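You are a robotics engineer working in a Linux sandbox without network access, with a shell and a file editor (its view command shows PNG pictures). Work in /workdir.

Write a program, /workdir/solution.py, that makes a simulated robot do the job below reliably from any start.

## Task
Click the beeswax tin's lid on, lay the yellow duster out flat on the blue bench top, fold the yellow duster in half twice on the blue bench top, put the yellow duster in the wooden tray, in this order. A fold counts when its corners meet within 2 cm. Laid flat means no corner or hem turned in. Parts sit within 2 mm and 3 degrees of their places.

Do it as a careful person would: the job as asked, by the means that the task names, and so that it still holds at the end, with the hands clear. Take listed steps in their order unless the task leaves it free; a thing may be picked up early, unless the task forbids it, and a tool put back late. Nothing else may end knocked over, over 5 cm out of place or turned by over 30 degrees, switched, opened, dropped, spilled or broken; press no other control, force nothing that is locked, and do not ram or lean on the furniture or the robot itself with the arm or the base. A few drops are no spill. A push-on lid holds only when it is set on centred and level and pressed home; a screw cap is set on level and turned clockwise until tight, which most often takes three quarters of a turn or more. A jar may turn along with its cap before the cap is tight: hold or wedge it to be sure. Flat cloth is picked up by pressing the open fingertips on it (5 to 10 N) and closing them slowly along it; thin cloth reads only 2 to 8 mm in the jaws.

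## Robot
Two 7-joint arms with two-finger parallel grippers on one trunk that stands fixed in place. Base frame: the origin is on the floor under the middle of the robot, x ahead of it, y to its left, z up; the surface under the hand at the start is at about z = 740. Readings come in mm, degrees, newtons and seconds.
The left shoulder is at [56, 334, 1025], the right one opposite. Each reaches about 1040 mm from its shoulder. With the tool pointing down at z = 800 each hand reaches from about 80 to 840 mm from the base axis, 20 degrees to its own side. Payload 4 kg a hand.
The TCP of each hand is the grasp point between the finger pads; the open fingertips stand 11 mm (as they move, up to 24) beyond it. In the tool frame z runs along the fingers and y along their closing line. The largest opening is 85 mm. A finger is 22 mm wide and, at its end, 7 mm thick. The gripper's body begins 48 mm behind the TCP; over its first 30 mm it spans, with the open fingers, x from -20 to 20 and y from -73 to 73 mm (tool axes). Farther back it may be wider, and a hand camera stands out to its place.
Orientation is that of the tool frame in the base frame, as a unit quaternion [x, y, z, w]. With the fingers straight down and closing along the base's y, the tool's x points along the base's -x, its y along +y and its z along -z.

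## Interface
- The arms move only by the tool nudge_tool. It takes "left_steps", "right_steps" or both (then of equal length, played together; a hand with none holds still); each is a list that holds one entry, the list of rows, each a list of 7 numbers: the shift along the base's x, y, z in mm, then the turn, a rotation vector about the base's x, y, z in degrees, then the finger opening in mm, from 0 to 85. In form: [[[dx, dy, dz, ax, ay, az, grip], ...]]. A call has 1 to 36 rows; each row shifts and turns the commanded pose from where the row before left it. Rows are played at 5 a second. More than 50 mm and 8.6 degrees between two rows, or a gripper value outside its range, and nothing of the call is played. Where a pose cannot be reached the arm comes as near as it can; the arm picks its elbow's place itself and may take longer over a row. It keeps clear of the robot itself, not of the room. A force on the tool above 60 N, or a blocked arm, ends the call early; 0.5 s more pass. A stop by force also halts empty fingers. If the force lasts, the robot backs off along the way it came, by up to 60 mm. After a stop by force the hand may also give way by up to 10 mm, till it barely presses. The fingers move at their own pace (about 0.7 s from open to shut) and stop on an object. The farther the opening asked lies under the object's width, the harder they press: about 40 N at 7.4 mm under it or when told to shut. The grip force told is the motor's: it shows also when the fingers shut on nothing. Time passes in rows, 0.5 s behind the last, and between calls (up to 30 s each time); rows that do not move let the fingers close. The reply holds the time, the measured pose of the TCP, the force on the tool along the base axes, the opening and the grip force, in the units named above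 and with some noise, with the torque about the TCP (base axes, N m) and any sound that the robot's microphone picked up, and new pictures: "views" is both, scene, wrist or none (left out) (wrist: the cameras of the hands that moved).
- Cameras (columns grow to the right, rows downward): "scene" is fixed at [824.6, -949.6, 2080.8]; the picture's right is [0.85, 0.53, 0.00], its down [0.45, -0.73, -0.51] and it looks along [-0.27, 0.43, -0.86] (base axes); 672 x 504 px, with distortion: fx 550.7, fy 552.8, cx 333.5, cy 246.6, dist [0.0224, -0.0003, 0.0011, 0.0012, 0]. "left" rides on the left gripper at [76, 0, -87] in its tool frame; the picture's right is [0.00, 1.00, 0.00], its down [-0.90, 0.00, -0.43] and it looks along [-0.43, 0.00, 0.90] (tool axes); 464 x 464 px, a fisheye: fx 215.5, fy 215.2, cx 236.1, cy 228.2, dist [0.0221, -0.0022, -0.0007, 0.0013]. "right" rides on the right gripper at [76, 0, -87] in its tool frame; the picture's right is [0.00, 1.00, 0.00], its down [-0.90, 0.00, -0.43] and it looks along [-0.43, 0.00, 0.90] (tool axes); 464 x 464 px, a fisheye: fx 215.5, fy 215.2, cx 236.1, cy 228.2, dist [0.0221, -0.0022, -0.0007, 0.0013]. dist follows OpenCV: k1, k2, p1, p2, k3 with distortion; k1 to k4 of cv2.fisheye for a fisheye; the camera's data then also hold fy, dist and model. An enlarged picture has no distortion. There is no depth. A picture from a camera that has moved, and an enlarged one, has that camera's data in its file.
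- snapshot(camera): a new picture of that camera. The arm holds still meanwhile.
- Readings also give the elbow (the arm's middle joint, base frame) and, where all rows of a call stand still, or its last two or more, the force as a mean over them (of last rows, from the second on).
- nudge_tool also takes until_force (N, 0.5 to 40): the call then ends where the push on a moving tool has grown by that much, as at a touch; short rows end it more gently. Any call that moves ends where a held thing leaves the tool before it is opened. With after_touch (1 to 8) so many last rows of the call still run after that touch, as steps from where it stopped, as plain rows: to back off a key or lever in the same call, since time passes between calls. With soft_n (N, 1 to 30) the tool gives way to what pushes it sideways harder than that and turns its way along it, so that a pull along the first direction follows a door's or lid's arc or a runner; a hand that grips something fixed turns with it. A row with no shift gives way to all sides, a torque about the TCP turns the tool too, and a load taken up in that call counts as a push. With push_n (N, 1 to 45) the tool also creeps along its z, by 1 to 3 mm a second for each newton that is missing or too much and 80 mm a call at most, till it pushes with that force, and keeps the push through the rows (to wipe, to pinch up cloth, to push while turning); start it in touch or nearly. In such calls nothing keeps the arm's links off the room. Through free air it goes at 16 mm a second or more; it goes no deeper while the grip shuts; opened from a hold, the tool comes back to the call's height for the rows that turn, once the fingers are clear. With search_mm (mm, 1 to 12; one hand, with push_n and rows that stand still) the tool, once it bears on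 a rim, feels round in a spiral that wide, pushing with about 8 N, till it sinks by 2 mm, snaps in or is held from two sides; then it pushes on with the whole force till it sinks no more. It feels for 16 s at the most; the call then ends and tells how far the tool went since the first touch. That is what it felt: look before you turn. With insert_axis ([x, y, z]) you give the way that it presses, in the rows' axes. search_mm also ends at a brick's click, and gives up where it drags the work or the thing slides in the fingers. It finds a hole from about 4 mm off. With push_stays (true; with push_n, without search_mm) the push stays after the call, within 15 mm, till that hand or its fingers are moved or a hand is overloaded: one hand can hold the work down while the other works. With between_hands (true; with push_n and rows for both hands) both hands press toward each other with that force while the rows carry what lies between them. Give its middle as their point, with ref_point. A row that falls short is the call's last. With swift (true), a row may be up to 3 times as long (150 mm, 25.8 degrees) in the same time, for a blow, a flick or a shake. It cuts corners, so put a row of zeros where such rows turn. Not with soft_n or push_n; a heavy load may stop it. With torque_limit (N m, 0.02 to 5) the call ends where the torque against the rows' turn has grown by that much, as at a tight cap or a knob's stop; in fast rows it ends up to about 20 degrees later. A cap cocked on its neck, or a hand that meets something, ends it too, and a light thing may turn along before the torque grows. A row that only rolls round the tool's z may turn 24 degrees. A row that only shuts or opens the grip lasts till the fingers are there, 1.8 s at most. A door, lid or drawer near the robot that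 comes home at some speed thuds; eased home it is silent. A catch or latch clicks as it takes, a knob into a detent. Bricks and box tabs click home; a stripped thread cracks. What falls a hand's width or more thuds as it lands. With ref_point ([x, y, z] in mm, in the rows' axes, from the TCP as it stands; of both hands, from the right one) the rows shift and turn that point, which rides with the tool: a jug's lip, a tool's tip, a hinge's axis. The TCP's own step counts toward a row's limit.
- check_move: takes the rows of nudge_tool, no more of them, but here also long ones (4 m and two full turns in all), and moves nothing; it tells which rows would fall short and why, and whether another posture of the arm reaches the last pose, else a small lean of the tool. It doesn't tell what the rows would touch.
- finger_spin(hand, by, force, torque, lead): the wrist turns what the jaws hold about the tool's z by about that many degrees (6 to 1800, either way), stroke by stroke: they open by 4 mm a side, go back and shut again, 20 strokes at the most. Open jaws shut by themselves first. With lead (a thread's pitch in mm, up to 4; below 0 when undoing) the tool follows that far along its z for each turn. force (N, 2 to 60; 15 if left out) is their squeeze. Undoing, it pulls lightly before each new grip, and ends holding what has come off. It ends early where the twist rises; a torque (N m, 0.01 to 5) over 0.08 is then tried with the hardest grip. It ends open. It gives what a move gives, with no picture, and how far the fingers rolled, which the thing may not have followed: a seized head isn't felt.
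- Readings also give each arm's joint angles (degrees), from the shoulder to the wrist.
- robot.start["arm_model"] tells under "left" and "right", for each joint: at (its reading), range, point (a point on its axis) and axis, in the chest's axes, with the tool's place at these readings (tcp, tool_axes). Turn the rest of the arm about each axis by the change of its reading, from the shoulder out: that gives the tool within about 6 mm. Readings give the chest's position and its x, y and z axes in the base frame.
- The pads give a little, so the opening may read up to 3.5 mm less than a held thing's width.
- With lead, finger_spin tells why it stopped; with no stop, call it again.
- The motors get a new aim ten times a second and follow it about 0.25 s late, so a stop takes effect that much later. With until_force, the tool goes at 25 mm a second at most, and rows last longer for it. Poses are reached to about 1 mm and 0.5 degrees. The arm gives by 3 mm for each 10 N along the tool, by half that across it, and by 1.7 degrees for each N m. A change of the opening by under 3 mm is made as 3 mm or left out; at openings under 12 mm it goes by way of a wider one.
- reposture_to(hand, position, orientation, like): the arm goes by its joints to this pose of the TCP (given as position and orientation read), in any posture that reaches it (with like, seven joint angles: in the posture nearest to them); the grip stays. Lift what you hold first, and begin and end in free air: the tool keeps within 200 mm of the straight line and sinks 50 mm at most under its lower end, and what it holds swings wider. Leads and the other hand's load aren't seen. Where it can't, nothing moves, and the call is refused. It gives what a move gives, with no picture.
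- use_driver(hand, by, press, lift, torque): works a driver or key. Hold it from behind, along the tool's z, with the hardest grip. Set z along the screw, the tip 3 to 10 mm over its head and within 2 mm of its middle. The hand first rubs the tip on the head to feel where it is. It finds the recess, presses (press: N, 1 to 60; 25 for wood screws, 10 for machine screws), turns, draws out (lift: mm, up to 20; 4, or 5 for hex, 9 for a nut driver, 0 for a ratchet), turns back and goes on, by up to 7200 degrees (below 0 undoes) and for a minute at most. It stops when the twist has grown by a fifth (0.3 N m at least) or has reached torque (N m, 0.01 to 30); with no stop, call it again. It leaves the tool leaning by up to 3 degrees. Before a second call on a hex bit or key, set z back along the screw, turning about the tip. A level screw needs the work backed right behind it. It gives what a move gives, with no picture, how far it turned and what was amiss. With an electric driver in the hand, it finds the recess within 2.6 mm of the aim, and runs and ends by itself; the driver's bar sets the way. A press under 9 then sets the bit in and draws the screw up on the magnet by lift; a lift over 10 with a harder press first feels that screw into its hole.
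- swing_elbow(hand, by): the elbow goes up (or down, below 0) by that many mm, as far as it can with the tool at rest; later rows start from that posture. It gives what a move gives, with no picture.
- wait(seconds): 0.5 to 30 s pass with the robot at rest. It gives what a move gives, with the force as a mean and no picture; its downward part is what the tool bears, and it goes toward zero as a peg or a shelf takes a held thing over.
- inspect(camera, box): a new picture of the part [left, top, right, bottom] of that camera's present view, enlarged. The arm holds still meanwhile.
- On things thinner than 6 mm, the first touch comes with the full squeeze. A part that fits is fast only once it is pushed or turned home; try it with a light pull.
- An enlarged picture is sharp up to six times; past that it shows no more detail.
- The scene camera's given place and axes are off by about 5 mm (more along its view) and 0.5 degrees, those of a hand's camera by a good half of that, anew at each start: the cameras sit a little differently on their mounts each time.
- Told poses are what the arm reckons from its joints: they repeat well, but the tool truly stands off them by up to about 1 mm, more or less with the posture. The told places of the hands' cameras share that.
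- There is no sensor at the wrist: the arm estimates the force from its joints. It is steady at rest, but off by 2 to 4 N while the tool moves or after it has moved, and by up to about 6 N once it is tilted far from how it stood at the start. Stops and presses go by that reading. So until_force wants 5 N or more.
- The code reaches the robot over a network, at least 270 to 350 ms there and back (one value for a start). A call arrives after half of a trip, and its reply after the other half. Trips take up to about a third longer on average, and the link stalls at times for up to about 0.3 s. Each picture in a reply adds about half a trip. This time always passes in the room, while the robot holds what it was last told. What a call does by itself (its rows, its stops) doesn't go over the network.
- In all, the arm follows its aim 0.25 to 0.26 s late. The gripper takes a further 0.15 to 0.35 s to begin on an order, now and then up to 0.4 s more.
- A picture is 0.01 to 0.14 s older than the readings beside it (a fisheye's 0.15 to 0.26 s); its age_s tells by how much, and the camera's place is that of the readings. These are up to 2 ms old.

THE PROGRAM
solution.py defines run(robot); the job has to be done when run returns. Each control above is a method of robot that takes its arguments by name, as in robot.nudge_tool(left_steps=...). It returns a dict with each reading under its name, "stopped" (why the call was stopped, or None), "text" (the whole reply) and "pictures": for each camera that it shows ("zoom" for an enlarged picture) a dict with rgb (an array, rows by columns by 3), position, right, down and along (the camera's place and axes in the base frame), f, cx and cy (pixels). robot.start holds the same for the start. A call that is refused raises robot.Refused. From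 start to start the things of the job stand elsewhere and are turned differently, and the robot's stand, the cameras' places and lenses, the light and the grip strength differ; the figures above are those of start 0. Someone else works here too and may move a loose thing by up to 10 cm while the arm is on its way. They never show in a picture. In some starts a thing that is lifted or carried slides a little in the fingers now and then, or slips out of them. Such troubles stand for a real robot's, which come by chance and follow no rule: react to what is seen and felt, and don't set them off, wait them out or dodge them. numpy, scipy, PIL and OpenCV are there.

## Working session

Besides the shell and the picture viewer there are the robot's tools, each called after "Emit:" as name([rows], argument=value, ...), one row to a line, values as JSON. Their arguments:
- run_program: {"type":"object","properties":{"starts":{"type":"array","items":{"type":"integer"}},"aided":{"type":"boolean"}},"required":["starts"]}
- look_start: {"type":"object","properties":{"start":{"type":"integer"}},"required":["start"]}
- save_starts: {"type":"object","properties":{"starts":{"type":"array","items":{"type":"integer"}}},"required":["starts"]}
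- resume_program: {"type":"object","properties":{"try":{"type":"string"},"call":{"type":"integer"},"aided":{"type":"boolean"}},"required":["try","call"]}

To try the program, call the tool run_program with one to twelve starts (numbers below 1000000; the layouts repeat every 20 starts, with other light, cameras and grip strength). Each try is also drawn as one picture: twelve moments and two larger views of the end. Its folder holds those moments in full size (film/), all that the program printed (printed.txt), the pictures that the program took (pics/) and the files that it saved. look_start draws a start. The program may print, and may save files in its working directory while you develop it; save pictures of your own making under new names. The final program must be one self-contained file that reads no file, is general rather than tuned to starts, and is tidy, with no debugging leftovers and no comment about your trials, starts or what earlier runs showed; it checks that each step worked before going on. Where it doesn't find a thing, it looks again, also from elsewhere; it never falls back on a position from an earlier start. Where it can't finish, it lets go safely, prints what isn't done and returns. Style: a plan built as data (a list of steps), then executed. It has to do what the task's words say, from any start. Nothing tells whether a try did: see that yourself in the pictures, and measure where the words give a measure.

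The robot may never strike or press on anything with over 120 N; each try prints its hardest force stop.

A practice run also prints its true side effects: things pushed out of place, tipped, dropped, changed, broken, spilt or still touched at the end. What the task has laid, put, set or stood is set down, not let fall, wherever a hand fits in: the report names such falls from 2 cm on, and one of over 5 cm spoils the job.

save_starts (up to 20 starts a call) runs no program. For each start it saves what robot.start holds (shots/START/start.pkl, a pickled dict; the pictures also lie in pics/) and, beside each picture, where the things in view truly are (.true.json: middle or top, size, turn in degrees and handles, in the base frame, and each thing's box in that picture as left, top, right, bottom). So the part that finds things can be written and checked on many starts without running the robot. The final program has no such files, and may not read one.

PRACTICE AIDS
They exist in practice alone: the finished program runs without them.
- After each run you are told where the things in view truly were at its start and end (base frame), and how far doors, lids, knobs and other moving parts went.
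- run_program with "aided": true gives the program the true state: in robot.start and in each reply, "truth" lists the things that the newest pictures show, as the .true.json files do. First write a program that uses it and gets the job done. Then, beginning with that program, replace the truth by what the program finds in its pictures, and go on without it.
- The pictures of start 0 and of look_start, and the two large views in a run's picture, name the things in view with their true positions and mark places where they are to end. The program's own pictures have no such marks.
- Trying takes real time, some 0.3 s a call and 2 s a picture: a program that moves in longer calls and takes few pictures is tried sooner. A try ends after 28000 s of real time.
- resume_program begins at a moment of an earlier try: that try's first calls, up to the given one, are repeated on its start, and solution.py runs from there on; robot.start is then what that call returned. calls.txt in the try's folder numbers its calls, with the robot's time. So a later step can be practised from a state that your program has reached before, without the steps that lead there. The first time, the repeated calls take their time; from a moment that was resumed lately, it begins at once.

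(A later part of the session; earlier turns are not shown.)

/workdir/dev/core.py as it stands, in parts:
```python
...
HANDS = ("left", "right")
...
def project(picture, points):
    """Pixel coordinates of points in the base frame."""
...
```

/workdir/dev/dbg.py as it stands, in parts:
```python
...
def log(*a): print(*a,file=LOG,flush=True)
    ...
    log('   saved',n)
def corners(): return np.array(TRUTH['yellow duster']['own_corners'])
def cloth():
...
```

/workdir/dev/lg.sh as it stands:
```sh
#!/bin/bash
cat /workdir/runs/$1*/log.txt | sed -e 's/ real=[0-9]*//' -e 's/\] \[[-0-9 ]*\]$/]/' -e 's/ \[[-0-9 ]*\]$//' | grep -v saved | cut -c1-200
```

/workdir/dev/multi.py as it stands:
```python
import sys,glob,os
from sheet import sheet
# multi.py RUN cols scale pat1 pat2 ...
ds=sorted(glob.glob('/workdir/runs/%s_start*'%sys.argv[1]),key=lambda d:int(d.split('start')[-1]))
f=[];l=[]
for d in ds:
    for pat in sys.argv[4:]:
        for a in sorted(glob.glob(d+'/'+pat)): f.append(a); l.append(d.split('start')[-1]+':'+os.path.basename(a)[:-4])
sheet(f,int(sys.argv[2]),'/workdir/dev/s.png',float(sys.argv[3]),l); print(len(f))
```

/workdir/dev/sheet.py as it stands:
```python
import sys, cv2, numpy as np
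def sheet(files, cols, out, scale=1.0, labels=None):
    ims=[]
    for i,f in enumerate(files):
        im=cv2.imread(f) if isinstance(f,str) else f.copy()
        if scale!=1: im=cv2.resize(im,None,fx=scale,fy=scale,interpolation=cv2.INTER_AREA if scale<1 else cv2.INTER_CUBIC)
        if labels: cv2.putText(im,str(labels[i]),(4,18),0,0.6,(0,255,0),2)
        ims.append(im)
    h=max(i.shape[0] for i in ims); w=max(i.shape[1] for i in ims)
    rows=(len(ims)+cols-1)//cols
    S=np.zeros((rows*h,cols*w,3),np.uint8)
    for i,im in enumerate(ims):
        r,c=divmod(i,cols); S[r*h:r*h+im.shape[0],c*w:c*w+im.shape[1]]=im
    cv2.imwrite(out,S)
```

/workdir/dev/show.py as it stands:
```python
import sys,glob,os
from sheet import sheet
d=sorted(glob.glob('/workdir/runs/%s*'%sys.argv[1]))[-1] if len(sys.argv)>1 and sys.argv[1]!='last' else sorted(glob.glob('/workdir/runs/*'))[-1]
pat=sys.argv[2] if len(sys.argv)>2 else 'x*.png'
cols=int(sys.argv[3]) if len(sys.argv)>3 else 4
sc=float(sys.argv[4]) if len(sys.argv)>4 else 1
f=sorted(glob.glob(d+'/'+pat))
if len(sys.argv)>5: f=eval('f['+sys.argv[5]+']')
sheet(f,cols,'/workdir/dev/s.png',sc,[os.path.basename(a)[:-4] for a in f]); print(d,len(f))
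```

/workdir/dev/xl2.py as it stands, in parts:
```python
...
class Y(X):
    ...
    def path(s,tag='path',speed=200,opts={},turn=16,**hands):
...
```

```bash
cd /workdir/dev; ./lg.sh 011 | sed -e 's/l:.* r:/r:/'; rm s.png; python3 show.py 011 'x*.png' 4 0.8
```

```text
   cloth [[539, 8, 751], [751, 5, 744], [719, -326, 741], [412, -291, 756]] 762.0 0.88
[trial] t=94.8 #2 r:[711.4, -314.4, 770.3] F[-1.2, 1.6, 3.2] g33.9/0.1
[trial] t=96.5 #3 r:[711.1, -315.9, 766.1] F[-1.5, 1.7, 2.1] g33.6/0.0
[trial] t=100.7 #6 r:[712.4, -315.8, 765.4] F[-1.9, -0.6, 5.8] g0.0/6.8
[trial] t=102.2 #7 r:[712.5, -316.0, 765.4] F[-1.9, -0.2, 6.9] g0.0/14.9
   cloth [[539, 7, 751], [751, 4, 744], [719, -323, 740], [414, -293, 756]] 763.0 0.89
[trial] t=104.4 #10 r:[709.2, -315.7, 798.1] F[-0.8, 0.0, -1.9] g0.0/15.8
   cloth [[539, 7, 751], [751, 4, 744], [721, -325, 741], [414, -293, 756]] 763.0 0.89
[trial] t=106.8 #13 r:[710.4, -316.3, 768.3] F[-0.9, 0.0, 0.7] g0.0/15.5
[trial] t=108.4 #14 r:[710.3, -316.3, 767.9] F[-1.1, 0.0, 0.7] g33.9/0.1
[trial] t=109.9 #15 r:[710.7, -315.8, 819.2] F[0.0, -0.1, -1.6] g33.9/0.1
   cloth [[539, 7, 751], [751, 4, 744], [721, -325, 741], [414, -293, 756]] 763.0 0.89
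[trial] t=114.0 #18 r:[718.8, -175.9, 769.6] F[-0.6, 0.0, -0.4] g39.9/0.0
[trial] t=115.6 #19 r:[719.4, -176.1, 763.1] F[-0.9, -0.3, 7.3] g40.5/0.9
[trial] t=118.3 #22 r:[719.7, -175.4, 765.0] F[-1.4, 0.4, 8.1] g6.3/3.0
[trial] t=124.2 #23 r:[719.8, -175.4, 765.0] F[-1.4, 0.4, 6.6] g6.3/2.5
   cloth [[550, 3, 751], [761, -1, 744], [740, -320, 741], [430, -295, 757]] 763.0 0.85
[trial] t=127.1 #26 r:[717.2, -176.5, 798.7] F[-1.5, 0.1, -1.9] g2.4/20.9
   cloth [[551, 3, 751], [764, -13, 744], [741, -309, 741], [431, -296, 757]] 790.0 0.83
[trial] t=129.5 #29 r:[718.3, -175.1, 769.4] F[-0.8, 0.0, 0.6] g2.4/21.0
[trial] t=131.1 #30 r:[718.3, -175.1, 769.5] F[-0.8, 0.0, 0.7] g40.5/0.0
[trial] t=132.6 #31 r:[718.1, -176.0, 818.0] F[-1.3, -0.8, -2.0] g40.5/0.2
   cloth [[551, 3, 751], [763, -6, 745], [740, -319, 741], [431, -295, 757]] 763.0 0.86
[trial] t=136.0 #34 r:[719.9, -9.7, 770.3] F[0.0, -1.1, -1.4] g50.4/0.1
[trial] t=139.0 #35 r:[721.8, -6.8, 764.1] F[-0.2, -1.3, 5.6] g48.0/2.4
[trial] t=142.5 #38 r:[721.2, -6.3, 766.9] F[-0.2, 0.0, 7.4] g6.0/3.5
[trial] t=148.3 #39 r:[721.2, -6.3, 766.9] F[0.1, 0.3, 7.2] g6.0/3.9
   cloth [[571, 5, 749], [753, 0, 743], [740, -324, 741], [431, -288, 756]] 764.0 0.84
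[trial] t=151.9 #42 r:[717.8, -10.4, 794.4] F[0.1, -1.4, -1.3] g2.4/20.8
   cloth [[572, 5, 749], [740, 1, 744], [740, -325, 741], [431, -288, 756]] 784.0 0.83
[trial] t=154.3 #45 r:[720.4, -10.8, 768.9] F[-1.6, 0.7, -1.0] g2.4/20.7
[trial] t=156.2 #46 r:[720.4, -10.3, 768.6] F[-0.9, 0.3, -1.1] g50.4/0.0
[trial] t=157.7 #47 r:[718.8, -10.0, 818.7] F[-1.0, 0.5, -1.5] g50.4/0.1
   cloth [[571, 4, 749], [763, -2, 742], [740, -325, 741], [431, -287, 756]] 764.0 0.86
/workdir/runs/011_start7 12
```

View /workdir/dev/s.png

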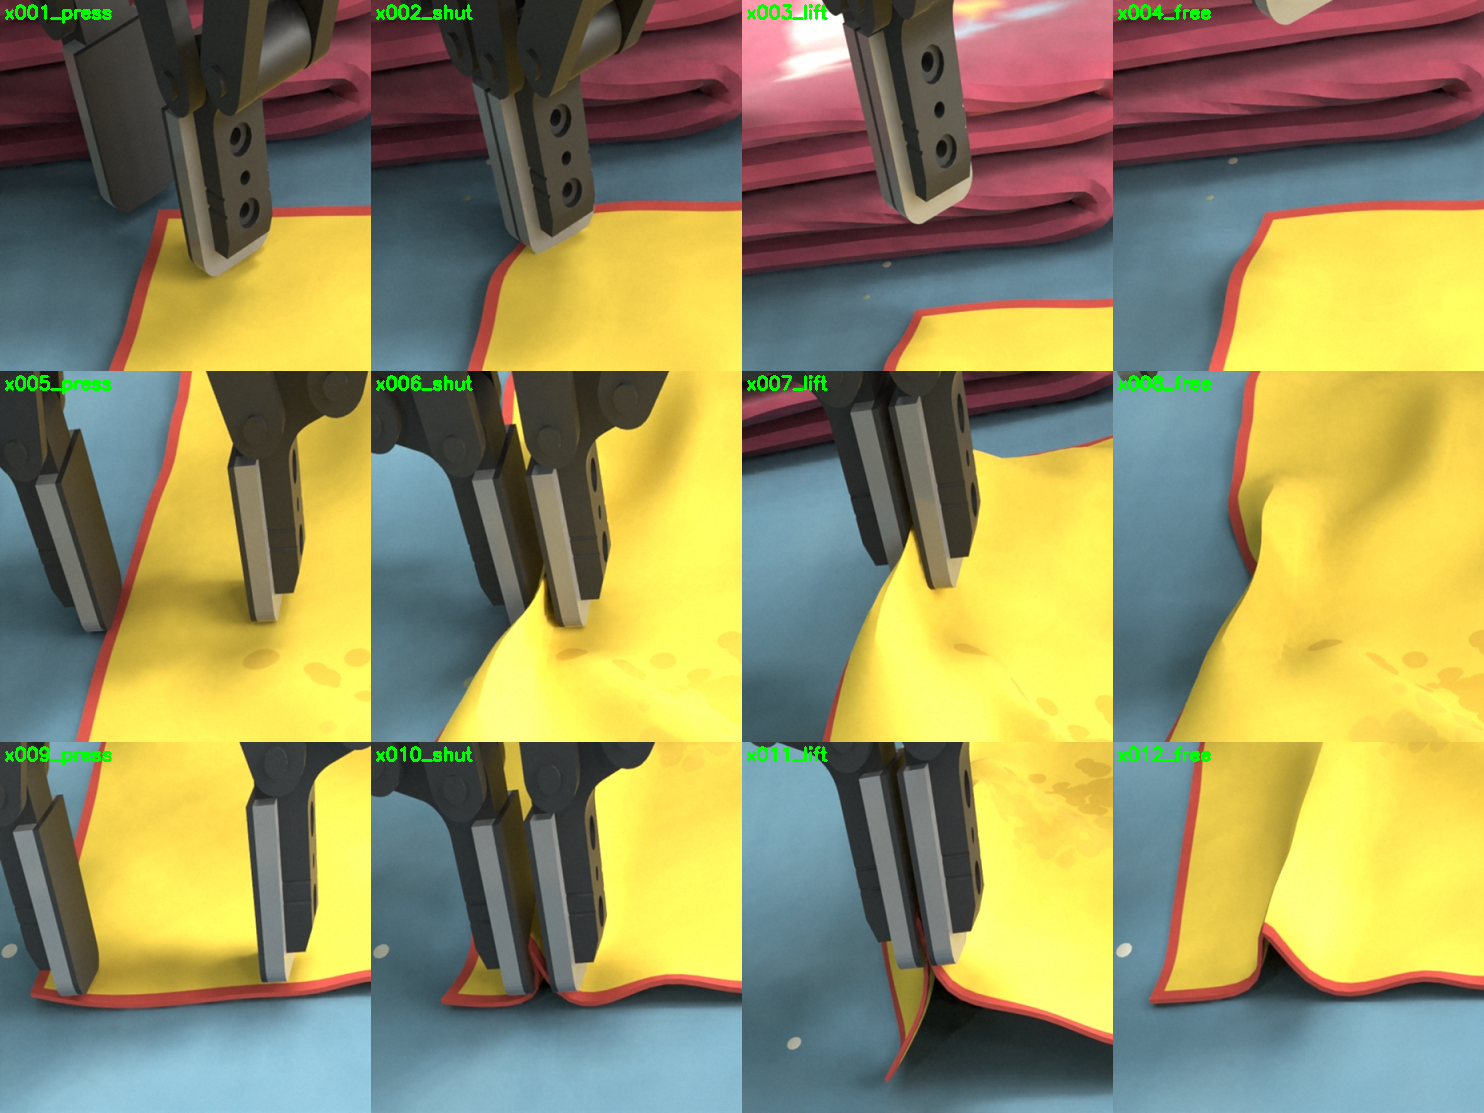

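```bash
cd /workdir/dev
python3 multi.py 006 8 0.42 'x0[1-4]*.png'
```

```text
32
```

View /workdir/dev/s.png

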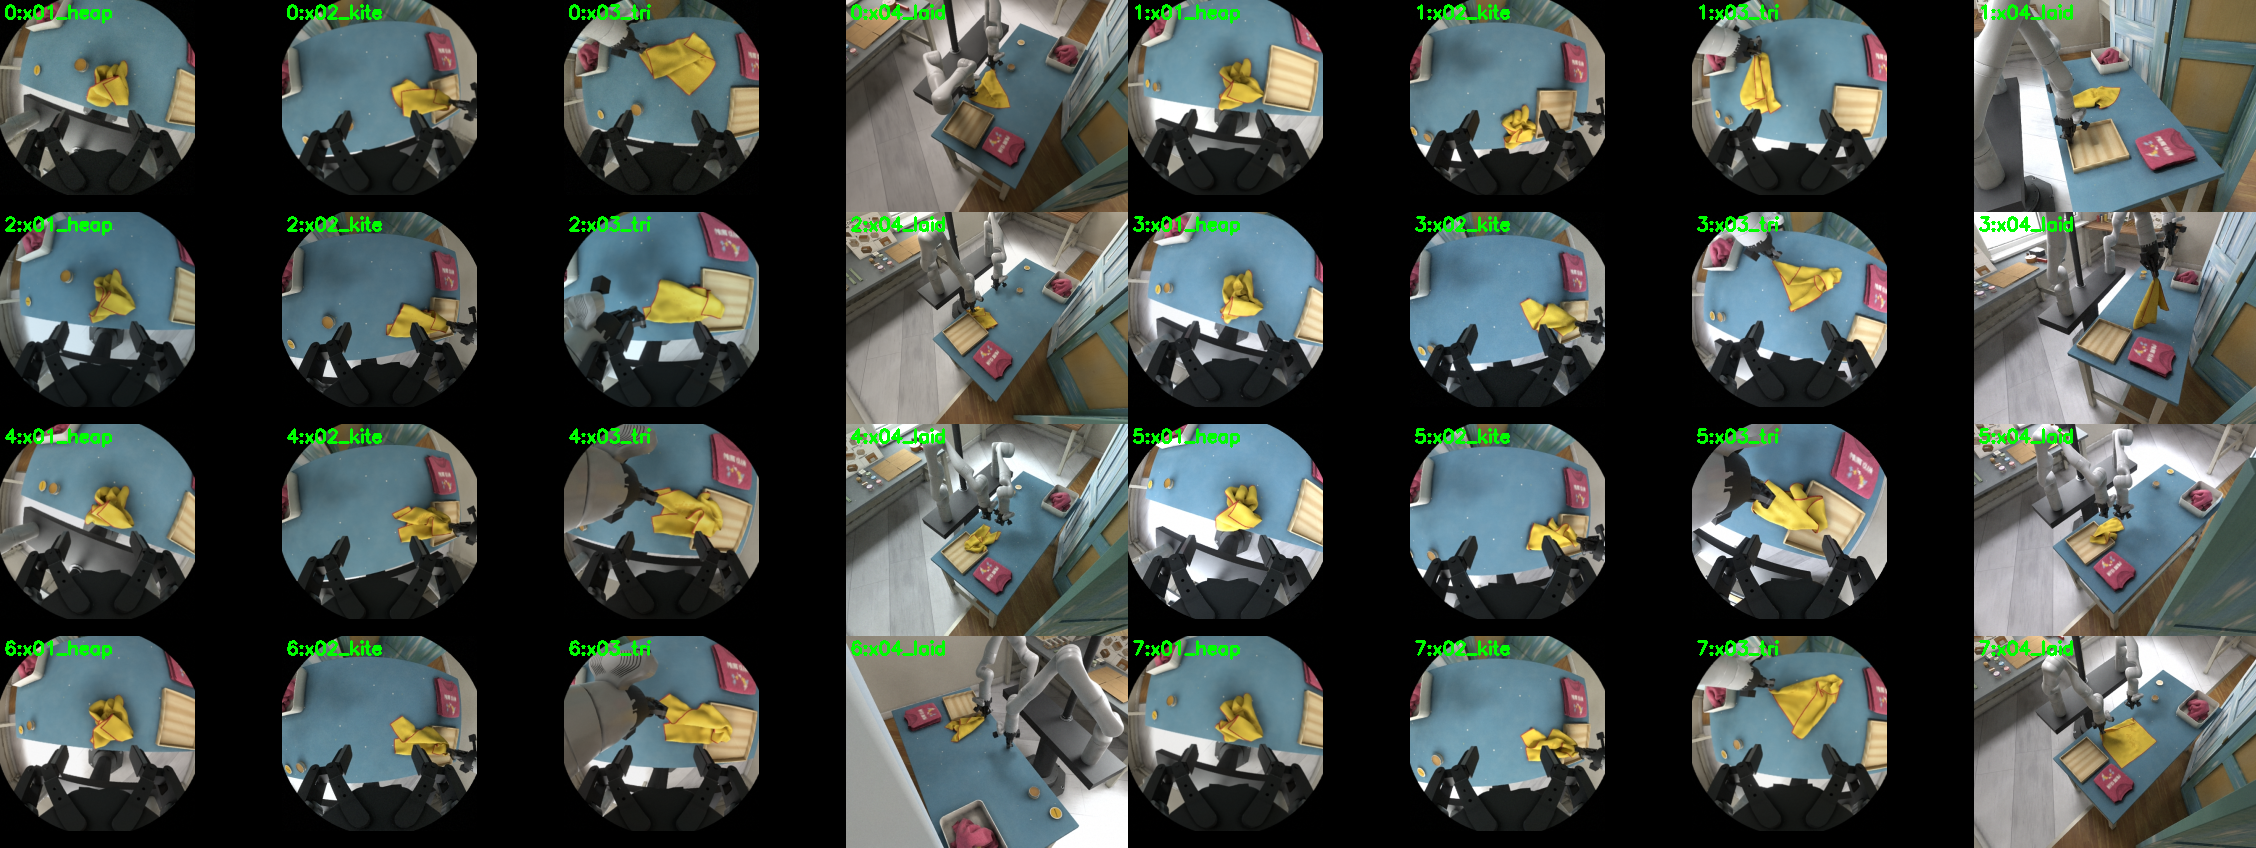

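```bash
cd /workdir/dev; cat > heaps.py <<'E'
import pickle,glob,cv2,numpy as np,sys
sys.path.insert(0,'.')
from core import *
from sheet import sheet
ims=[]
for s in range(8):
    o=pickle.load(open(f'../runs/006_start{s}/x01_heap.pkl','rb')); p,T=o[0],o[1]
    C=np.array(T['yellow duster']['own_corners']); u=project(p,C); c=project(p,np.array(T['yellow duster']['middle']))
    k=3.2;h=70
    M=np.array([[k,0,-k*(c[0]-h)],[0,k,-k*(c[1]-h)]]); im=cv2.warpAffine(p['rgb'][...,::-1],M,(int(2*h*k),)*2,flags=cv2.INTER_CUBIC)
    for i,q in enumerate(u):
        q=(M@np.r_[q,1]).astype(int); cv2.circle(im,tuple(map(int,q)),6,(255,0,0),1); cv2.putText(im,f'{i}:{C[i,2]-740:.0f}',(int(q[0])+6,int(q[1])),0,0.5,(255,0,0),2)
    ims.append(im)
cv2.imwrite('s.png',np.vstack([np.hstack(ims[:4]),np.hstack(ims[4:])]))
E
python3 heaps.py
```

```text
Traceback (most recent call last):
  File "/workdir/dev/heaps.py", line 8, in <module>
    C=np.array(T['yellow duster']['own_corners']); u=project(p,C); c=project(p,np.array(T['yellow duster']['middle']))
                                                                                        ~~~~~~~~~~~~~~~~~~^^^^^^^^^^
KeyError: 'middle'
```

View /workdir/dev/s.png

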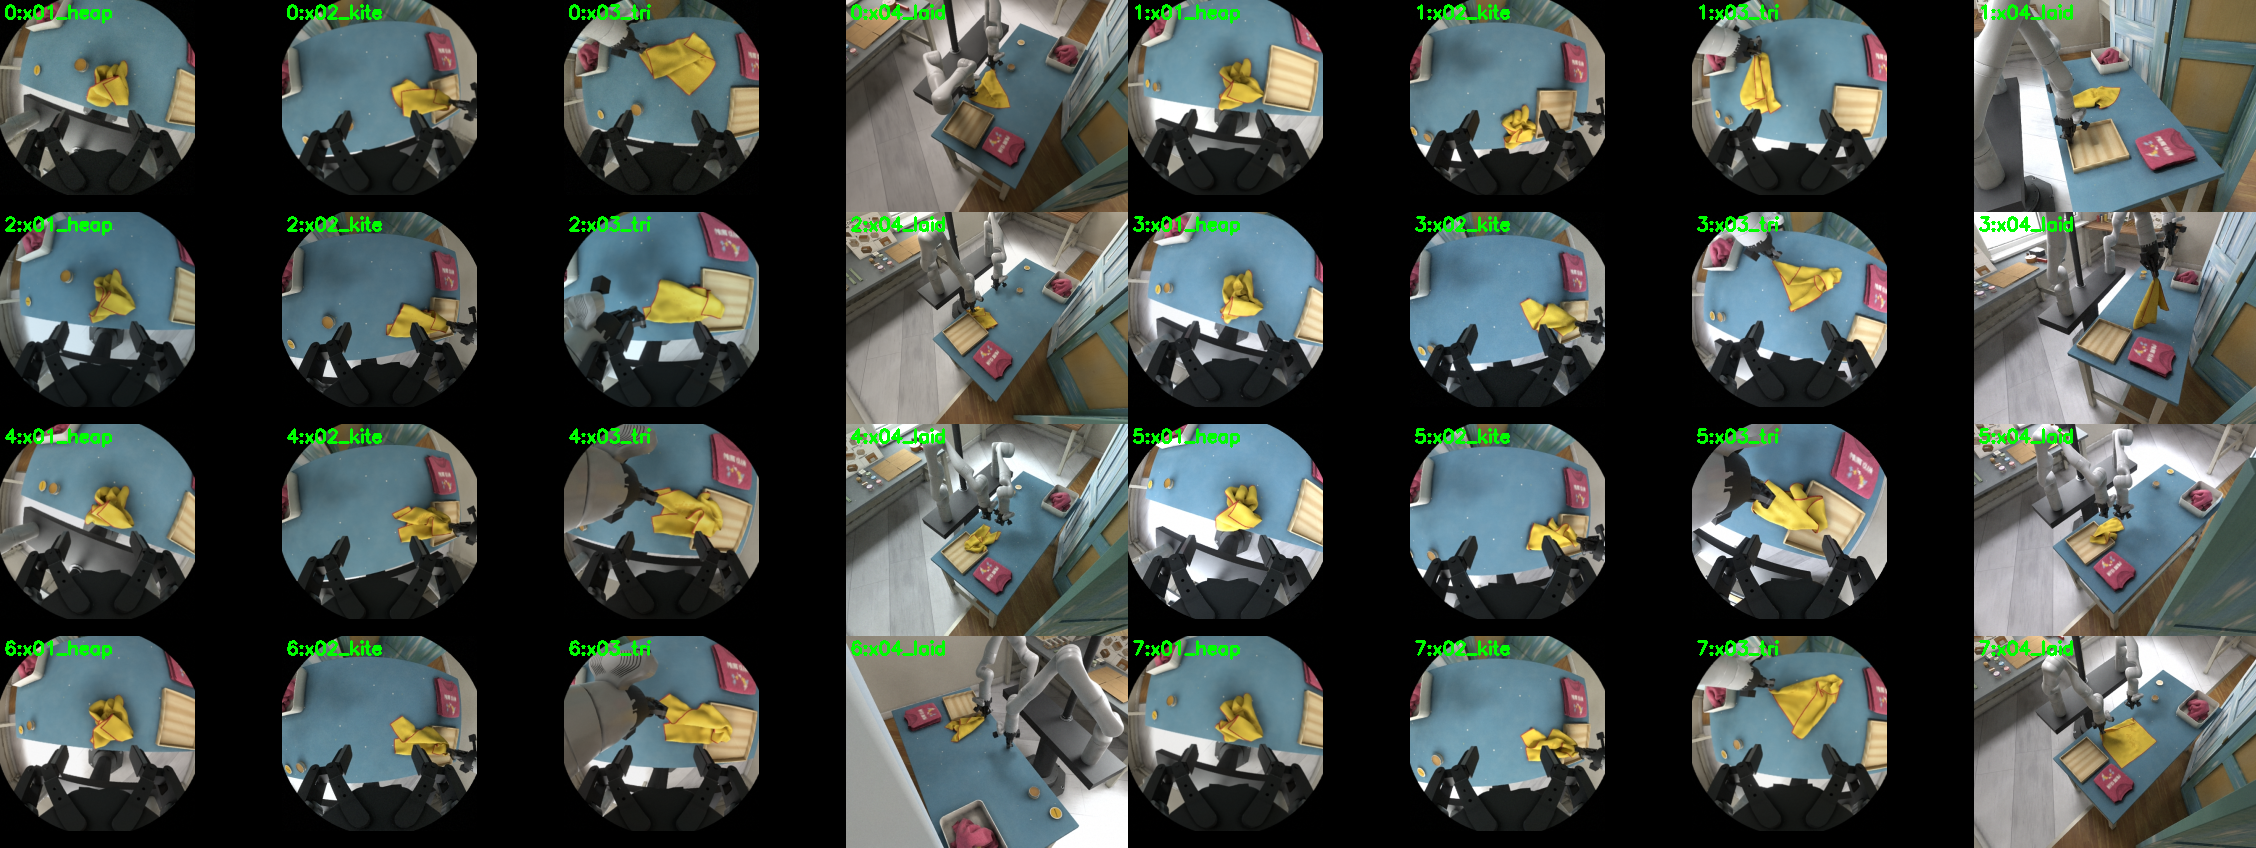

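```bash
cd /workdir/dev; python3 -c "
import pickle
o=pickle.load(open('../runs/006_start0/x01_heap.pkl','rb')); print(o[1]['yellow duster'])"; sed -i "s/np.array(T\['yellow duster'\]\['middle'\])/C.mean(0)+[-10,-30,0]/" heaps.py; rm s.png; python3 heaps.py
```

```text
{'name': 'yellow duster', 'centre': [342.0, -72.0, 762.0], 'corners': [[259.0, 3.0, 747.0], [290.0, -159.0, 748.0], [457.0, -100.0, 750.0], [394.0, 1.0, 756.0]], 'top_z': 801.0, 'own_corners': [[388.0, -55.0, 741.0], [457.0, -100.0, 750.0], [348.0, -43.0, 794.0], [301.0, -14.0, 741.0]], 'lies_open': 0.21}
```

View /workdir/dev/s.png

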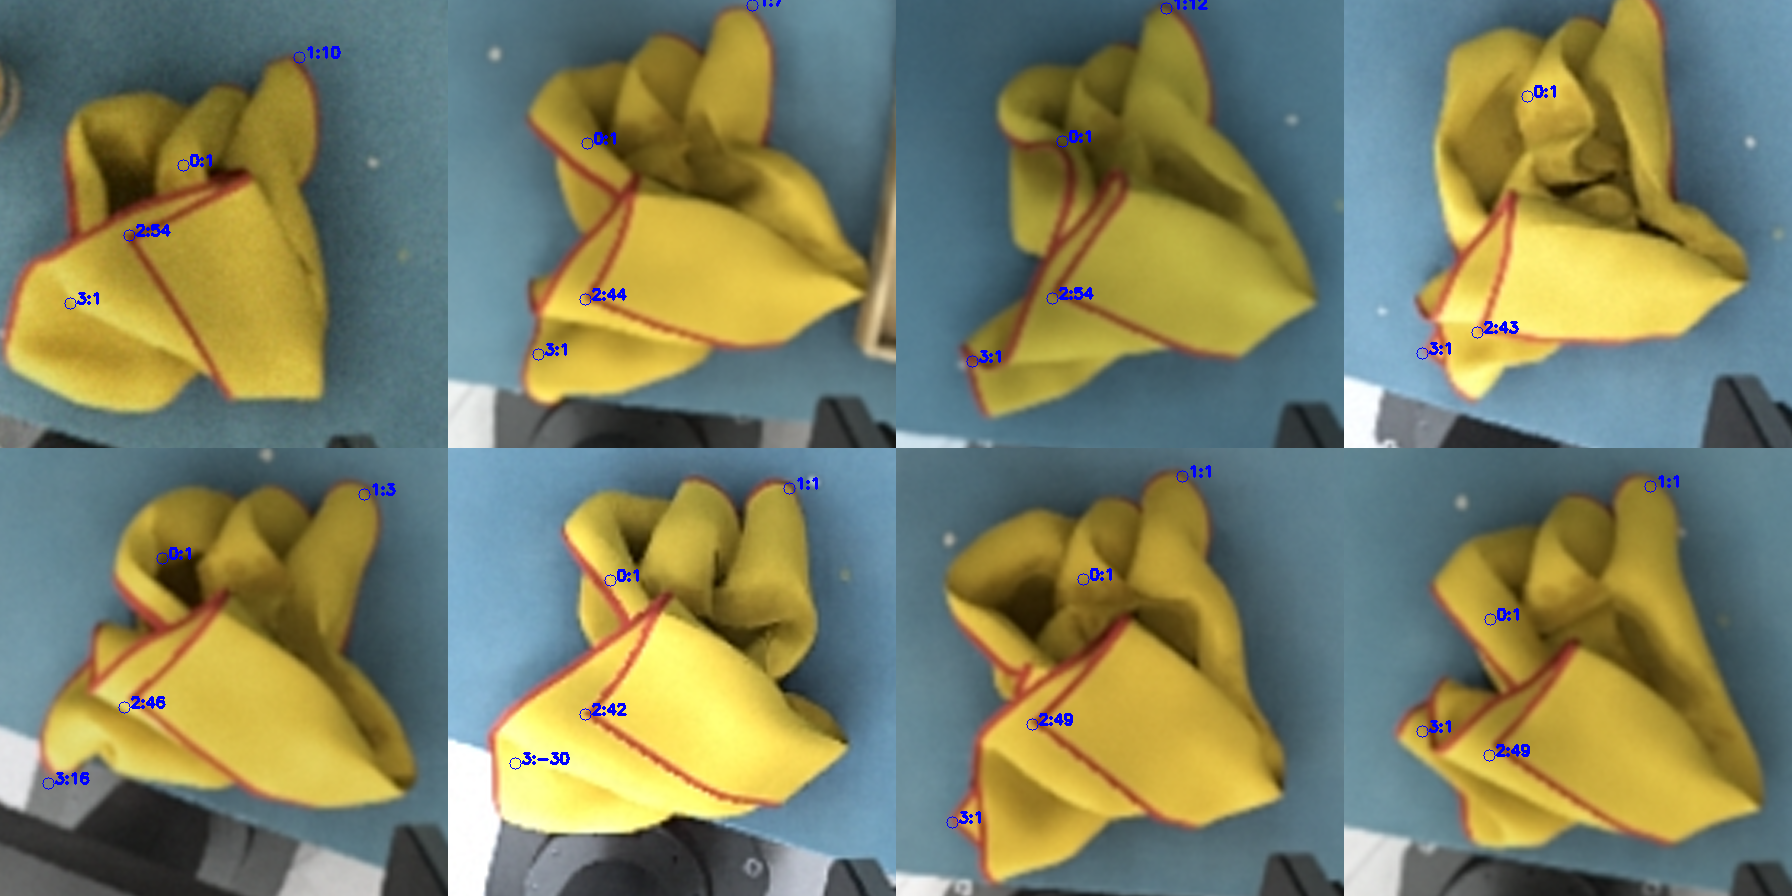

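```bash
cd /workdir/dev; cat e5.py | head -30; python3 - <<'E'
import pickle
o=pickle.load(open('../runs/009_start7/x003_flat.pkl','rb'))[0]
print({k:(v.shape if k=='rgb' else v) for k,v in o.items()})
o=pickle.load(open('../shots/3/start.pkl','rb'))
print(o.keys()); print({k:(v.shape if k=='rgb' else v) for k,v in o['pictures']['left'].items()})
E
cat ../shots/3/pics/*scene.true.json | head -c 2500
```

```text
def run(robot):
    x=Y(robot); Z=[0]*6
    for h in x.cam: x.cam[h]=az(x.rot(h).apply([1,0,0]))
    if robot.start['time']<1:
        c=np.array(x.truth['yellow duster']['own_corners'][2])+[0,-40,0]
        x.go(right=([c[0],c[1],850],down(0),40),speed=240)
        x.go(right=([c[0],c[1],c[2]+5],down(0),40),speed=150)
        W=lambda g,i:[0,0,0.8*(-1)**i,0,0,0,g]
        for name,rows in [('single',[Z+[0]]),('moving',[W(0,i) for i in range(6)]),('ramp',[W(g,i) for i,g in enumerate((32,24,16,8,0,0,0,0))]),('movingshort',[W(0,i) for i in range(2)])]*2:
            x.raw('shut'+name,{},right=rows); x.take(robot.wait(seconds=0.5),'shutwait')
            x.raw('open',{},right=[Z+[40]])
        return
    x.snap('right'); C=x.corners(); x.cloth()
    x.path('aside',240,right=[(C[1]+[-80,-190,110],70,85,ori(70,40,70))])
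    for opening,inset,f,style in [(36,14,7,0),(36,22,7,0),(50,24,7,0),(36,14,12,0),(36,14,7,1),(50,30,10,1)]:
        C=x.corners(); inward=unit((C[3]-C[1])[:2]); inward=hd(az(C[2]-C[1])-45)
        c=np.r_[C[1][:2]+inset*inward[:2],TOP+23]; cam=x.camfor('left',c,inward)
        x.path('over',[240,120],left=[(c+[0,0,50],cam,opening,ori(cam,8,cam)),(c+[0,0,7],cam,opening,ori(cam,8,cam))])
        x.raw('press',dict(push_n=f),left=[Z+[opening]]*4)
        p=x.snap('right'); zoom_at(x,'right',p,c-[0,0,15],40,'a')
        if style==0: x.raw('shut',dict(push_n=f),left=[Z+[0]])
        else: x.raw('shut',dict(push_n=f),left=[[0,0,0,0,0,0.6*(-1)**i,g] for i,g in enumerate(list(np.linspace(opening,0,9)[1:])+[0,0])])
        zoom_at(x,'right',p,c-[0,0,15],40,'b'); x.cloth()
        x.path('lift',100,left=[(x.pos('left')+[-10,-10,40],cam,0,ori(cam,8,cam))])
        zoom_at(x,'right',p,c+[0,0,10],40,'c'); x.cloth()
        x.path('lower',100,left=[(c+[0,0,4],cam,0,ori(cam,8,cam))])
        x.raw('open',{},left=[Z+[opening]])
        x.path('lift',100,left=[(c+[0,0,50],cam,opening,ori(cam,8,cam))])
        zoom_at(x,'right',p,c-[0,0,15],40,'d'); x.cloth()
{'position': array([ 592.1,   49.6, 1167. ]), 'right': array([ 0.5871, -0.8095,  0.    ]), 'down': array([-0.7556, -0.5479,  0.359 ]), 'along': array([-0.2906, -0.2108, -0.9333]), 'f': 220.5, 'cx': 232.1, 'cy': 382.7, 'age_s': 0.245, 'rgb': (464, 464, 3)}
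dict_keys(['stopped', 'text', 'time', 'left_position', 'left_orientation', 'left_force', 'left_ft_torque', 'left_finger_gap', 'left_grip_force', 'left_joint angles', 'left_elbow', 'right_position', 'right_orientation', 'right_force', 'right_ft_torque', 'right_finger_gap', 'right_grip_force', 'right_joint angles', 'right_elbow', 'chest position', 'chest axes', 'pictures', 'arm_model'])
{'position': array([ 333.3,  463.4, 1171.7]), 'right': array([-3.e-04,  1.e+00, -2.e-04]), 'down': array([9.021e-01, 3.000e-04, 4.315e-01]), 'along': array([ 4.315e-01, -1.000e-04, -9.021e-01]), 'f': 215.5, 'cx': 236.1, 'cy': 228.2, 'fy': 215.2, 'dist': array([ 0.0221, -0.0022, -0.0007,  0.0013]), 'model': 'fisheye', 'age_s': 0.214, 'rgb': (464, 464, 3)}
{"time_s": 0.0, "things": [{"name": "beeswax tin", "centre": [380.0, 350.0, 754.0], "size": [54.0, 54.0, 28.0], "yaw": -36.0, "tilt": 0, "foot_top_z": [740.0, 768.0], "box": [394, 147, 409, 161]}, {"name": "beeswax lid", "centre": [357.0, 452.0, 745.0], "size": [60.0, 60.0, 11.0], "yaw": -20.0, "tilt": 0, "foot_top_z": [740.0, 751.0], "box": [397, 139, 412, 148]}, {"name": "yellow duster", "centre": [407.0, -17.0, 760.0], "corners": [[292.0, 5.0, 753.0], [397.0, -117.0, 762.0], [531.0, -26.0, 748.0], [477.0, 59.0, 749.0]], "top_z": 801.0, "own_corners": [[459.0, 17.0, 741.0], [531.0, -26.0, 748.0], [340.0, 8.0, 783.0], [308.0, 40.0, 741.0]], "lies_open": 0.22, "box": [342, 186, 407, 225]}, {"name": "blue bench top", "top": [578.0, -10.0, 740.0], "size": [1180.0, 580.0], "yaw": -90.0}, {"name": "duster tray", "top": [427.0, -437.0, 745.0], "size": [233.0, 223.0], "yaw": -91.0}]}
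```

```bash
cd /workdir/dev; cat > colors.py <<'E'
import pickle,json,glob,cv2,numpy as np
from core import *
np.set_printoptions(precision=2,suppress=True,linewidth=200)
def hsv(px): return np.median(cv2.cvtColor(px.reshape(1,-1,3),cv2.COLOR_RGB2HSV)[0],0).astype(int)
for s in range(20):
    st=pickle.load(open(f'../shots/{s}/start.pkl','rb')); T={}
    for f in glob.glob(f'../shots/{s}/pics/*.true.json'):
        for t in json.load(open(f))['things']: T[t['name']]=t
    out=[s,T['blue bench top']['yaw']]
    for h in HANDS:
        p=st['pictures'][h]
        def at(P,r=3):
            u=project(p,np.array(P,float)).astype(int)
            if min(u)<10 or max(u)>450 or u[1]>255 or np.hypot(*(u-232))>220: return None
            return hsv(p['rgb'][u[1]-r:u[1]+r+1,u[0]-r:u[0]+r+1].copy())
        b=T['blue bench top']['top']
        out+=[h,'bench',at([b[0]+80,b[1]+(150 if h=='left' else -100),740],8),'cloth',at(T['yellow duster']['centre'])]
        out+=['tray',at(T['duster tray']['top'],6)] if h=='right' else ['tin',at(np.array(T['beeswax tin']['centre'])+[0,0,10],2),'lid',at(T['beeswax lid']['centre'],4)]
    print(*out)
E
python3 colors.py
```

```text
0 -90.0 left bench [98 81 88] cloth [ 20 181 145] tin [ 18 174 125] lid [ 21 189 148] right bench None cloth [ 23 178 191] tray [ 20  92 206]
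1 -90.0 left bench None cloth [ 17 194 161] tin [ 17 145 157] lid [ 21 201 180] right bench None cloth [ 24 174 211] tray [ 20  83 213]
2 -90.0 left bench None cloth [ 17 203  84] tin [ 18 186  95] lid [ 21 199 133] right bench None cloth [ 26 166 187] tray [ 24  61 191]
3 -90.0 left bench None cloth [ 20 181 150] tin [ 18 140 138] lid [ 23 187 169] right bench None cloth [ 29 151 255] tray [ 19  72 249]
4 -90.0 left bench [97 81 78] cloth None tin [ 17 156 121] lid [ 20 132 162] right bench None cloth [ 25 154 233] tray [ 19  84 208]
5 -90.0 left bench None cloth None tin [ 18 154 138] lid [ 21 190 182] right bench None cloth [ 25 164 242] tray [ 19  70 218]
6 -90.0 left bench None cloth [ 19 170 175] tin [ 18 172 125] lid [ 22 197 173] right bench None cloth [ 23 178 207] tray [ 18  92 188]
7 -90.0 left bench [ 99  84 125] cloth [ 17 189 145] tin [ 17 163 161] lid [ 21 186 199] right bench None cloth [ 24 177 211] tray [ 19  89 201]
8 -90.0 left bench [95 64 93] cloth None tin [ 17 185 133] lid [ 20 187 174] right bench None cloth [ 27 139 234] tray [ 20  92 212]
9 -90.0 left bench None cloth [ 19 220 124] tin [ 18 141 165] lid [ 22 186 201] right bench None cloth [ 24 179 177] tray [ 19  87 213]
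10 -90.0 left bench None cloth None tin [ 17 141 132] lid [ 21 176 163] right bench None cloth [ 20 169 214] tray [ 20  72 233]
11 -90.0 left bench [100  87 124] cloth [ 19 176 181] tin [ 17 173 141] lid [ 20 141 185] right bench [100 100 126] cloth [ 21 219 120] tray [ 20  74 222]
12 -90.0 left bench None cloth None tin [ 18 154 125] lid [ 21 178 153] right bench None cloth [ 24 166 236] tray [ 20  71 214]
13 -90.0 left bench None cloth [ 18 191 146] tin [ 18 181 137] lid [ 21 205 155] right bench None cloth None tray None
14 -90.0 left bench None cloth [ 20 177 157] tin [ 17 158 152] lid [ 21 189 173] right bench None cloth [ 26 163 197] tray [ 23  65 205]
15 -90.0 left bench None cloth [ 21 179 163] tin [ 18 182 141] lid [ 21 197 194] right bench None cloth [ 24 182 170] tray [ 20  96 186]
16 -90.0 left bench None cloth [ 20 175 166] tin [ 18 168 129] lid [ 21 195 156] right bench None cloth [ 21 176 224] tray [ 19  83 248]
17 -90.0 left bench [101  86  95] cloth None tin [ 17 175 125] lid [ 19 116 180] right bench None cloth [ 25 164 207] tray [ 20  72 186]
18 -90.0 left bench None cloth [ 22 170 136] tin [ 20 169  92] lid [ 22 157 153] right bench None cloth [ 25 168 216] tray [ 20  73 219]
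19 -90.0 left bench None cloth [ 18 186 107] tin [ 18 183 110] lid [ 21 197 151] right bench None cloth [ 23 183 162] tray [ 19  95 177]
```

```bash
cd /workdir; grep -l check_move runs/*/calls.txt | head -3; grep -h -i -A6 "check" runs/00[23]*/printed.txt | head -30 | cut -c1-300; sed -n 1,60p dev/kin.py; python3 - <<'E'
import pickle
o=pickle.load(open('/workdir/shots/3/start.pkl','rb'))
for j in o['arm_model']['left']['joints'] if 'joints' in o['arm_model']['left'] else [o['arm_model']['left']]: print(j)
E
```

```text
import numpy as np, pickle
from scipy.spatial.transform import Rotation as Rot
from scipy.optimize import least_squares
S=pickle.load(open('/workdir/shots/0/start.pkl','rb')); M=S['arm_model']; CH=np.array(S['chest position'])
def fk(h,q):
    m=M[h]; R=np.eye(3); t=np.zeros(3); pts=[]; ax=[]
    for i in range(7):
        p=R@np.array(m['point'][i])+t; a=R@np.array(m['axis'][i]); pts.append(p+CH); ax.append(a)
        r=Rot.from_rotvec(a*np.radians(q[i]-m['at'][i])).as_matrix()
        R=r@R; t=r@(t-p)+p
    return R@np.array(m['tcp'])+t+CH, R@np.array(m['tool_axes']).T, np.array(pts), np.array(ax)
def ik(h,p,R,q0=None):
    m=M[h]; q0=np.array(m['at'] if q0 is None else q0,float); lo,hi=np.array(m['range']).T
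    def f(q):
        P,Q,_,_=fk(h,q)
        return np.r_[P-p,Rot.from_matrix(Q@R.as_matrix().T).as_rotvec()*300,(q-q0)*0.01]
    r=least_squares(f,np.clip(q0,lo+1,hi-1),bounds=(lo,hi),max_nfev=60)
    return r.x, np.linalg.norm(r.fun[:6])
{'at': [27.4, 12.23, 60.45, 91.28, -10.71, 82.72, -146.12], 'range': [[-175.0, 175.0], [-126.0, 126.0], [-175.0, 175.0], [2.0, 145.0], [-175.0, 175.0], [-117.0, 117.0], [-175.0, 175.0]], 'point': [[60.0, 330.0, -128.4], [62.5, 334.8, 0.0], [105.0, 319.9, 205.6], [147.9, 294.1, 410.0], [323.0, 404.0, 382.5], [410.3, 462.4, 369.1], [410.5, 462.3, 201.7]], 'axis': [[0.0, 0.0, -1.0], [0.4601, 0.8879, 0.0], [0.1881, -0.0975, 0.9773], [-0.5279, 0.8291, 0.1843], [0.8238, 0.5526, -0.1264], [-0.5571, 0.8304, -0.0001], [0.0004, 0.0001, -1.0]], 'slides': [False, False, False, False, False, False, False], 'tcp': [410.6, 462.3, 59.6], 'tool_axes': [[-1.0, 0.0004, -0.0004], [0.0004, 1.0, 0.0001], [0.0004, 0.0001, -1.0]]}
```

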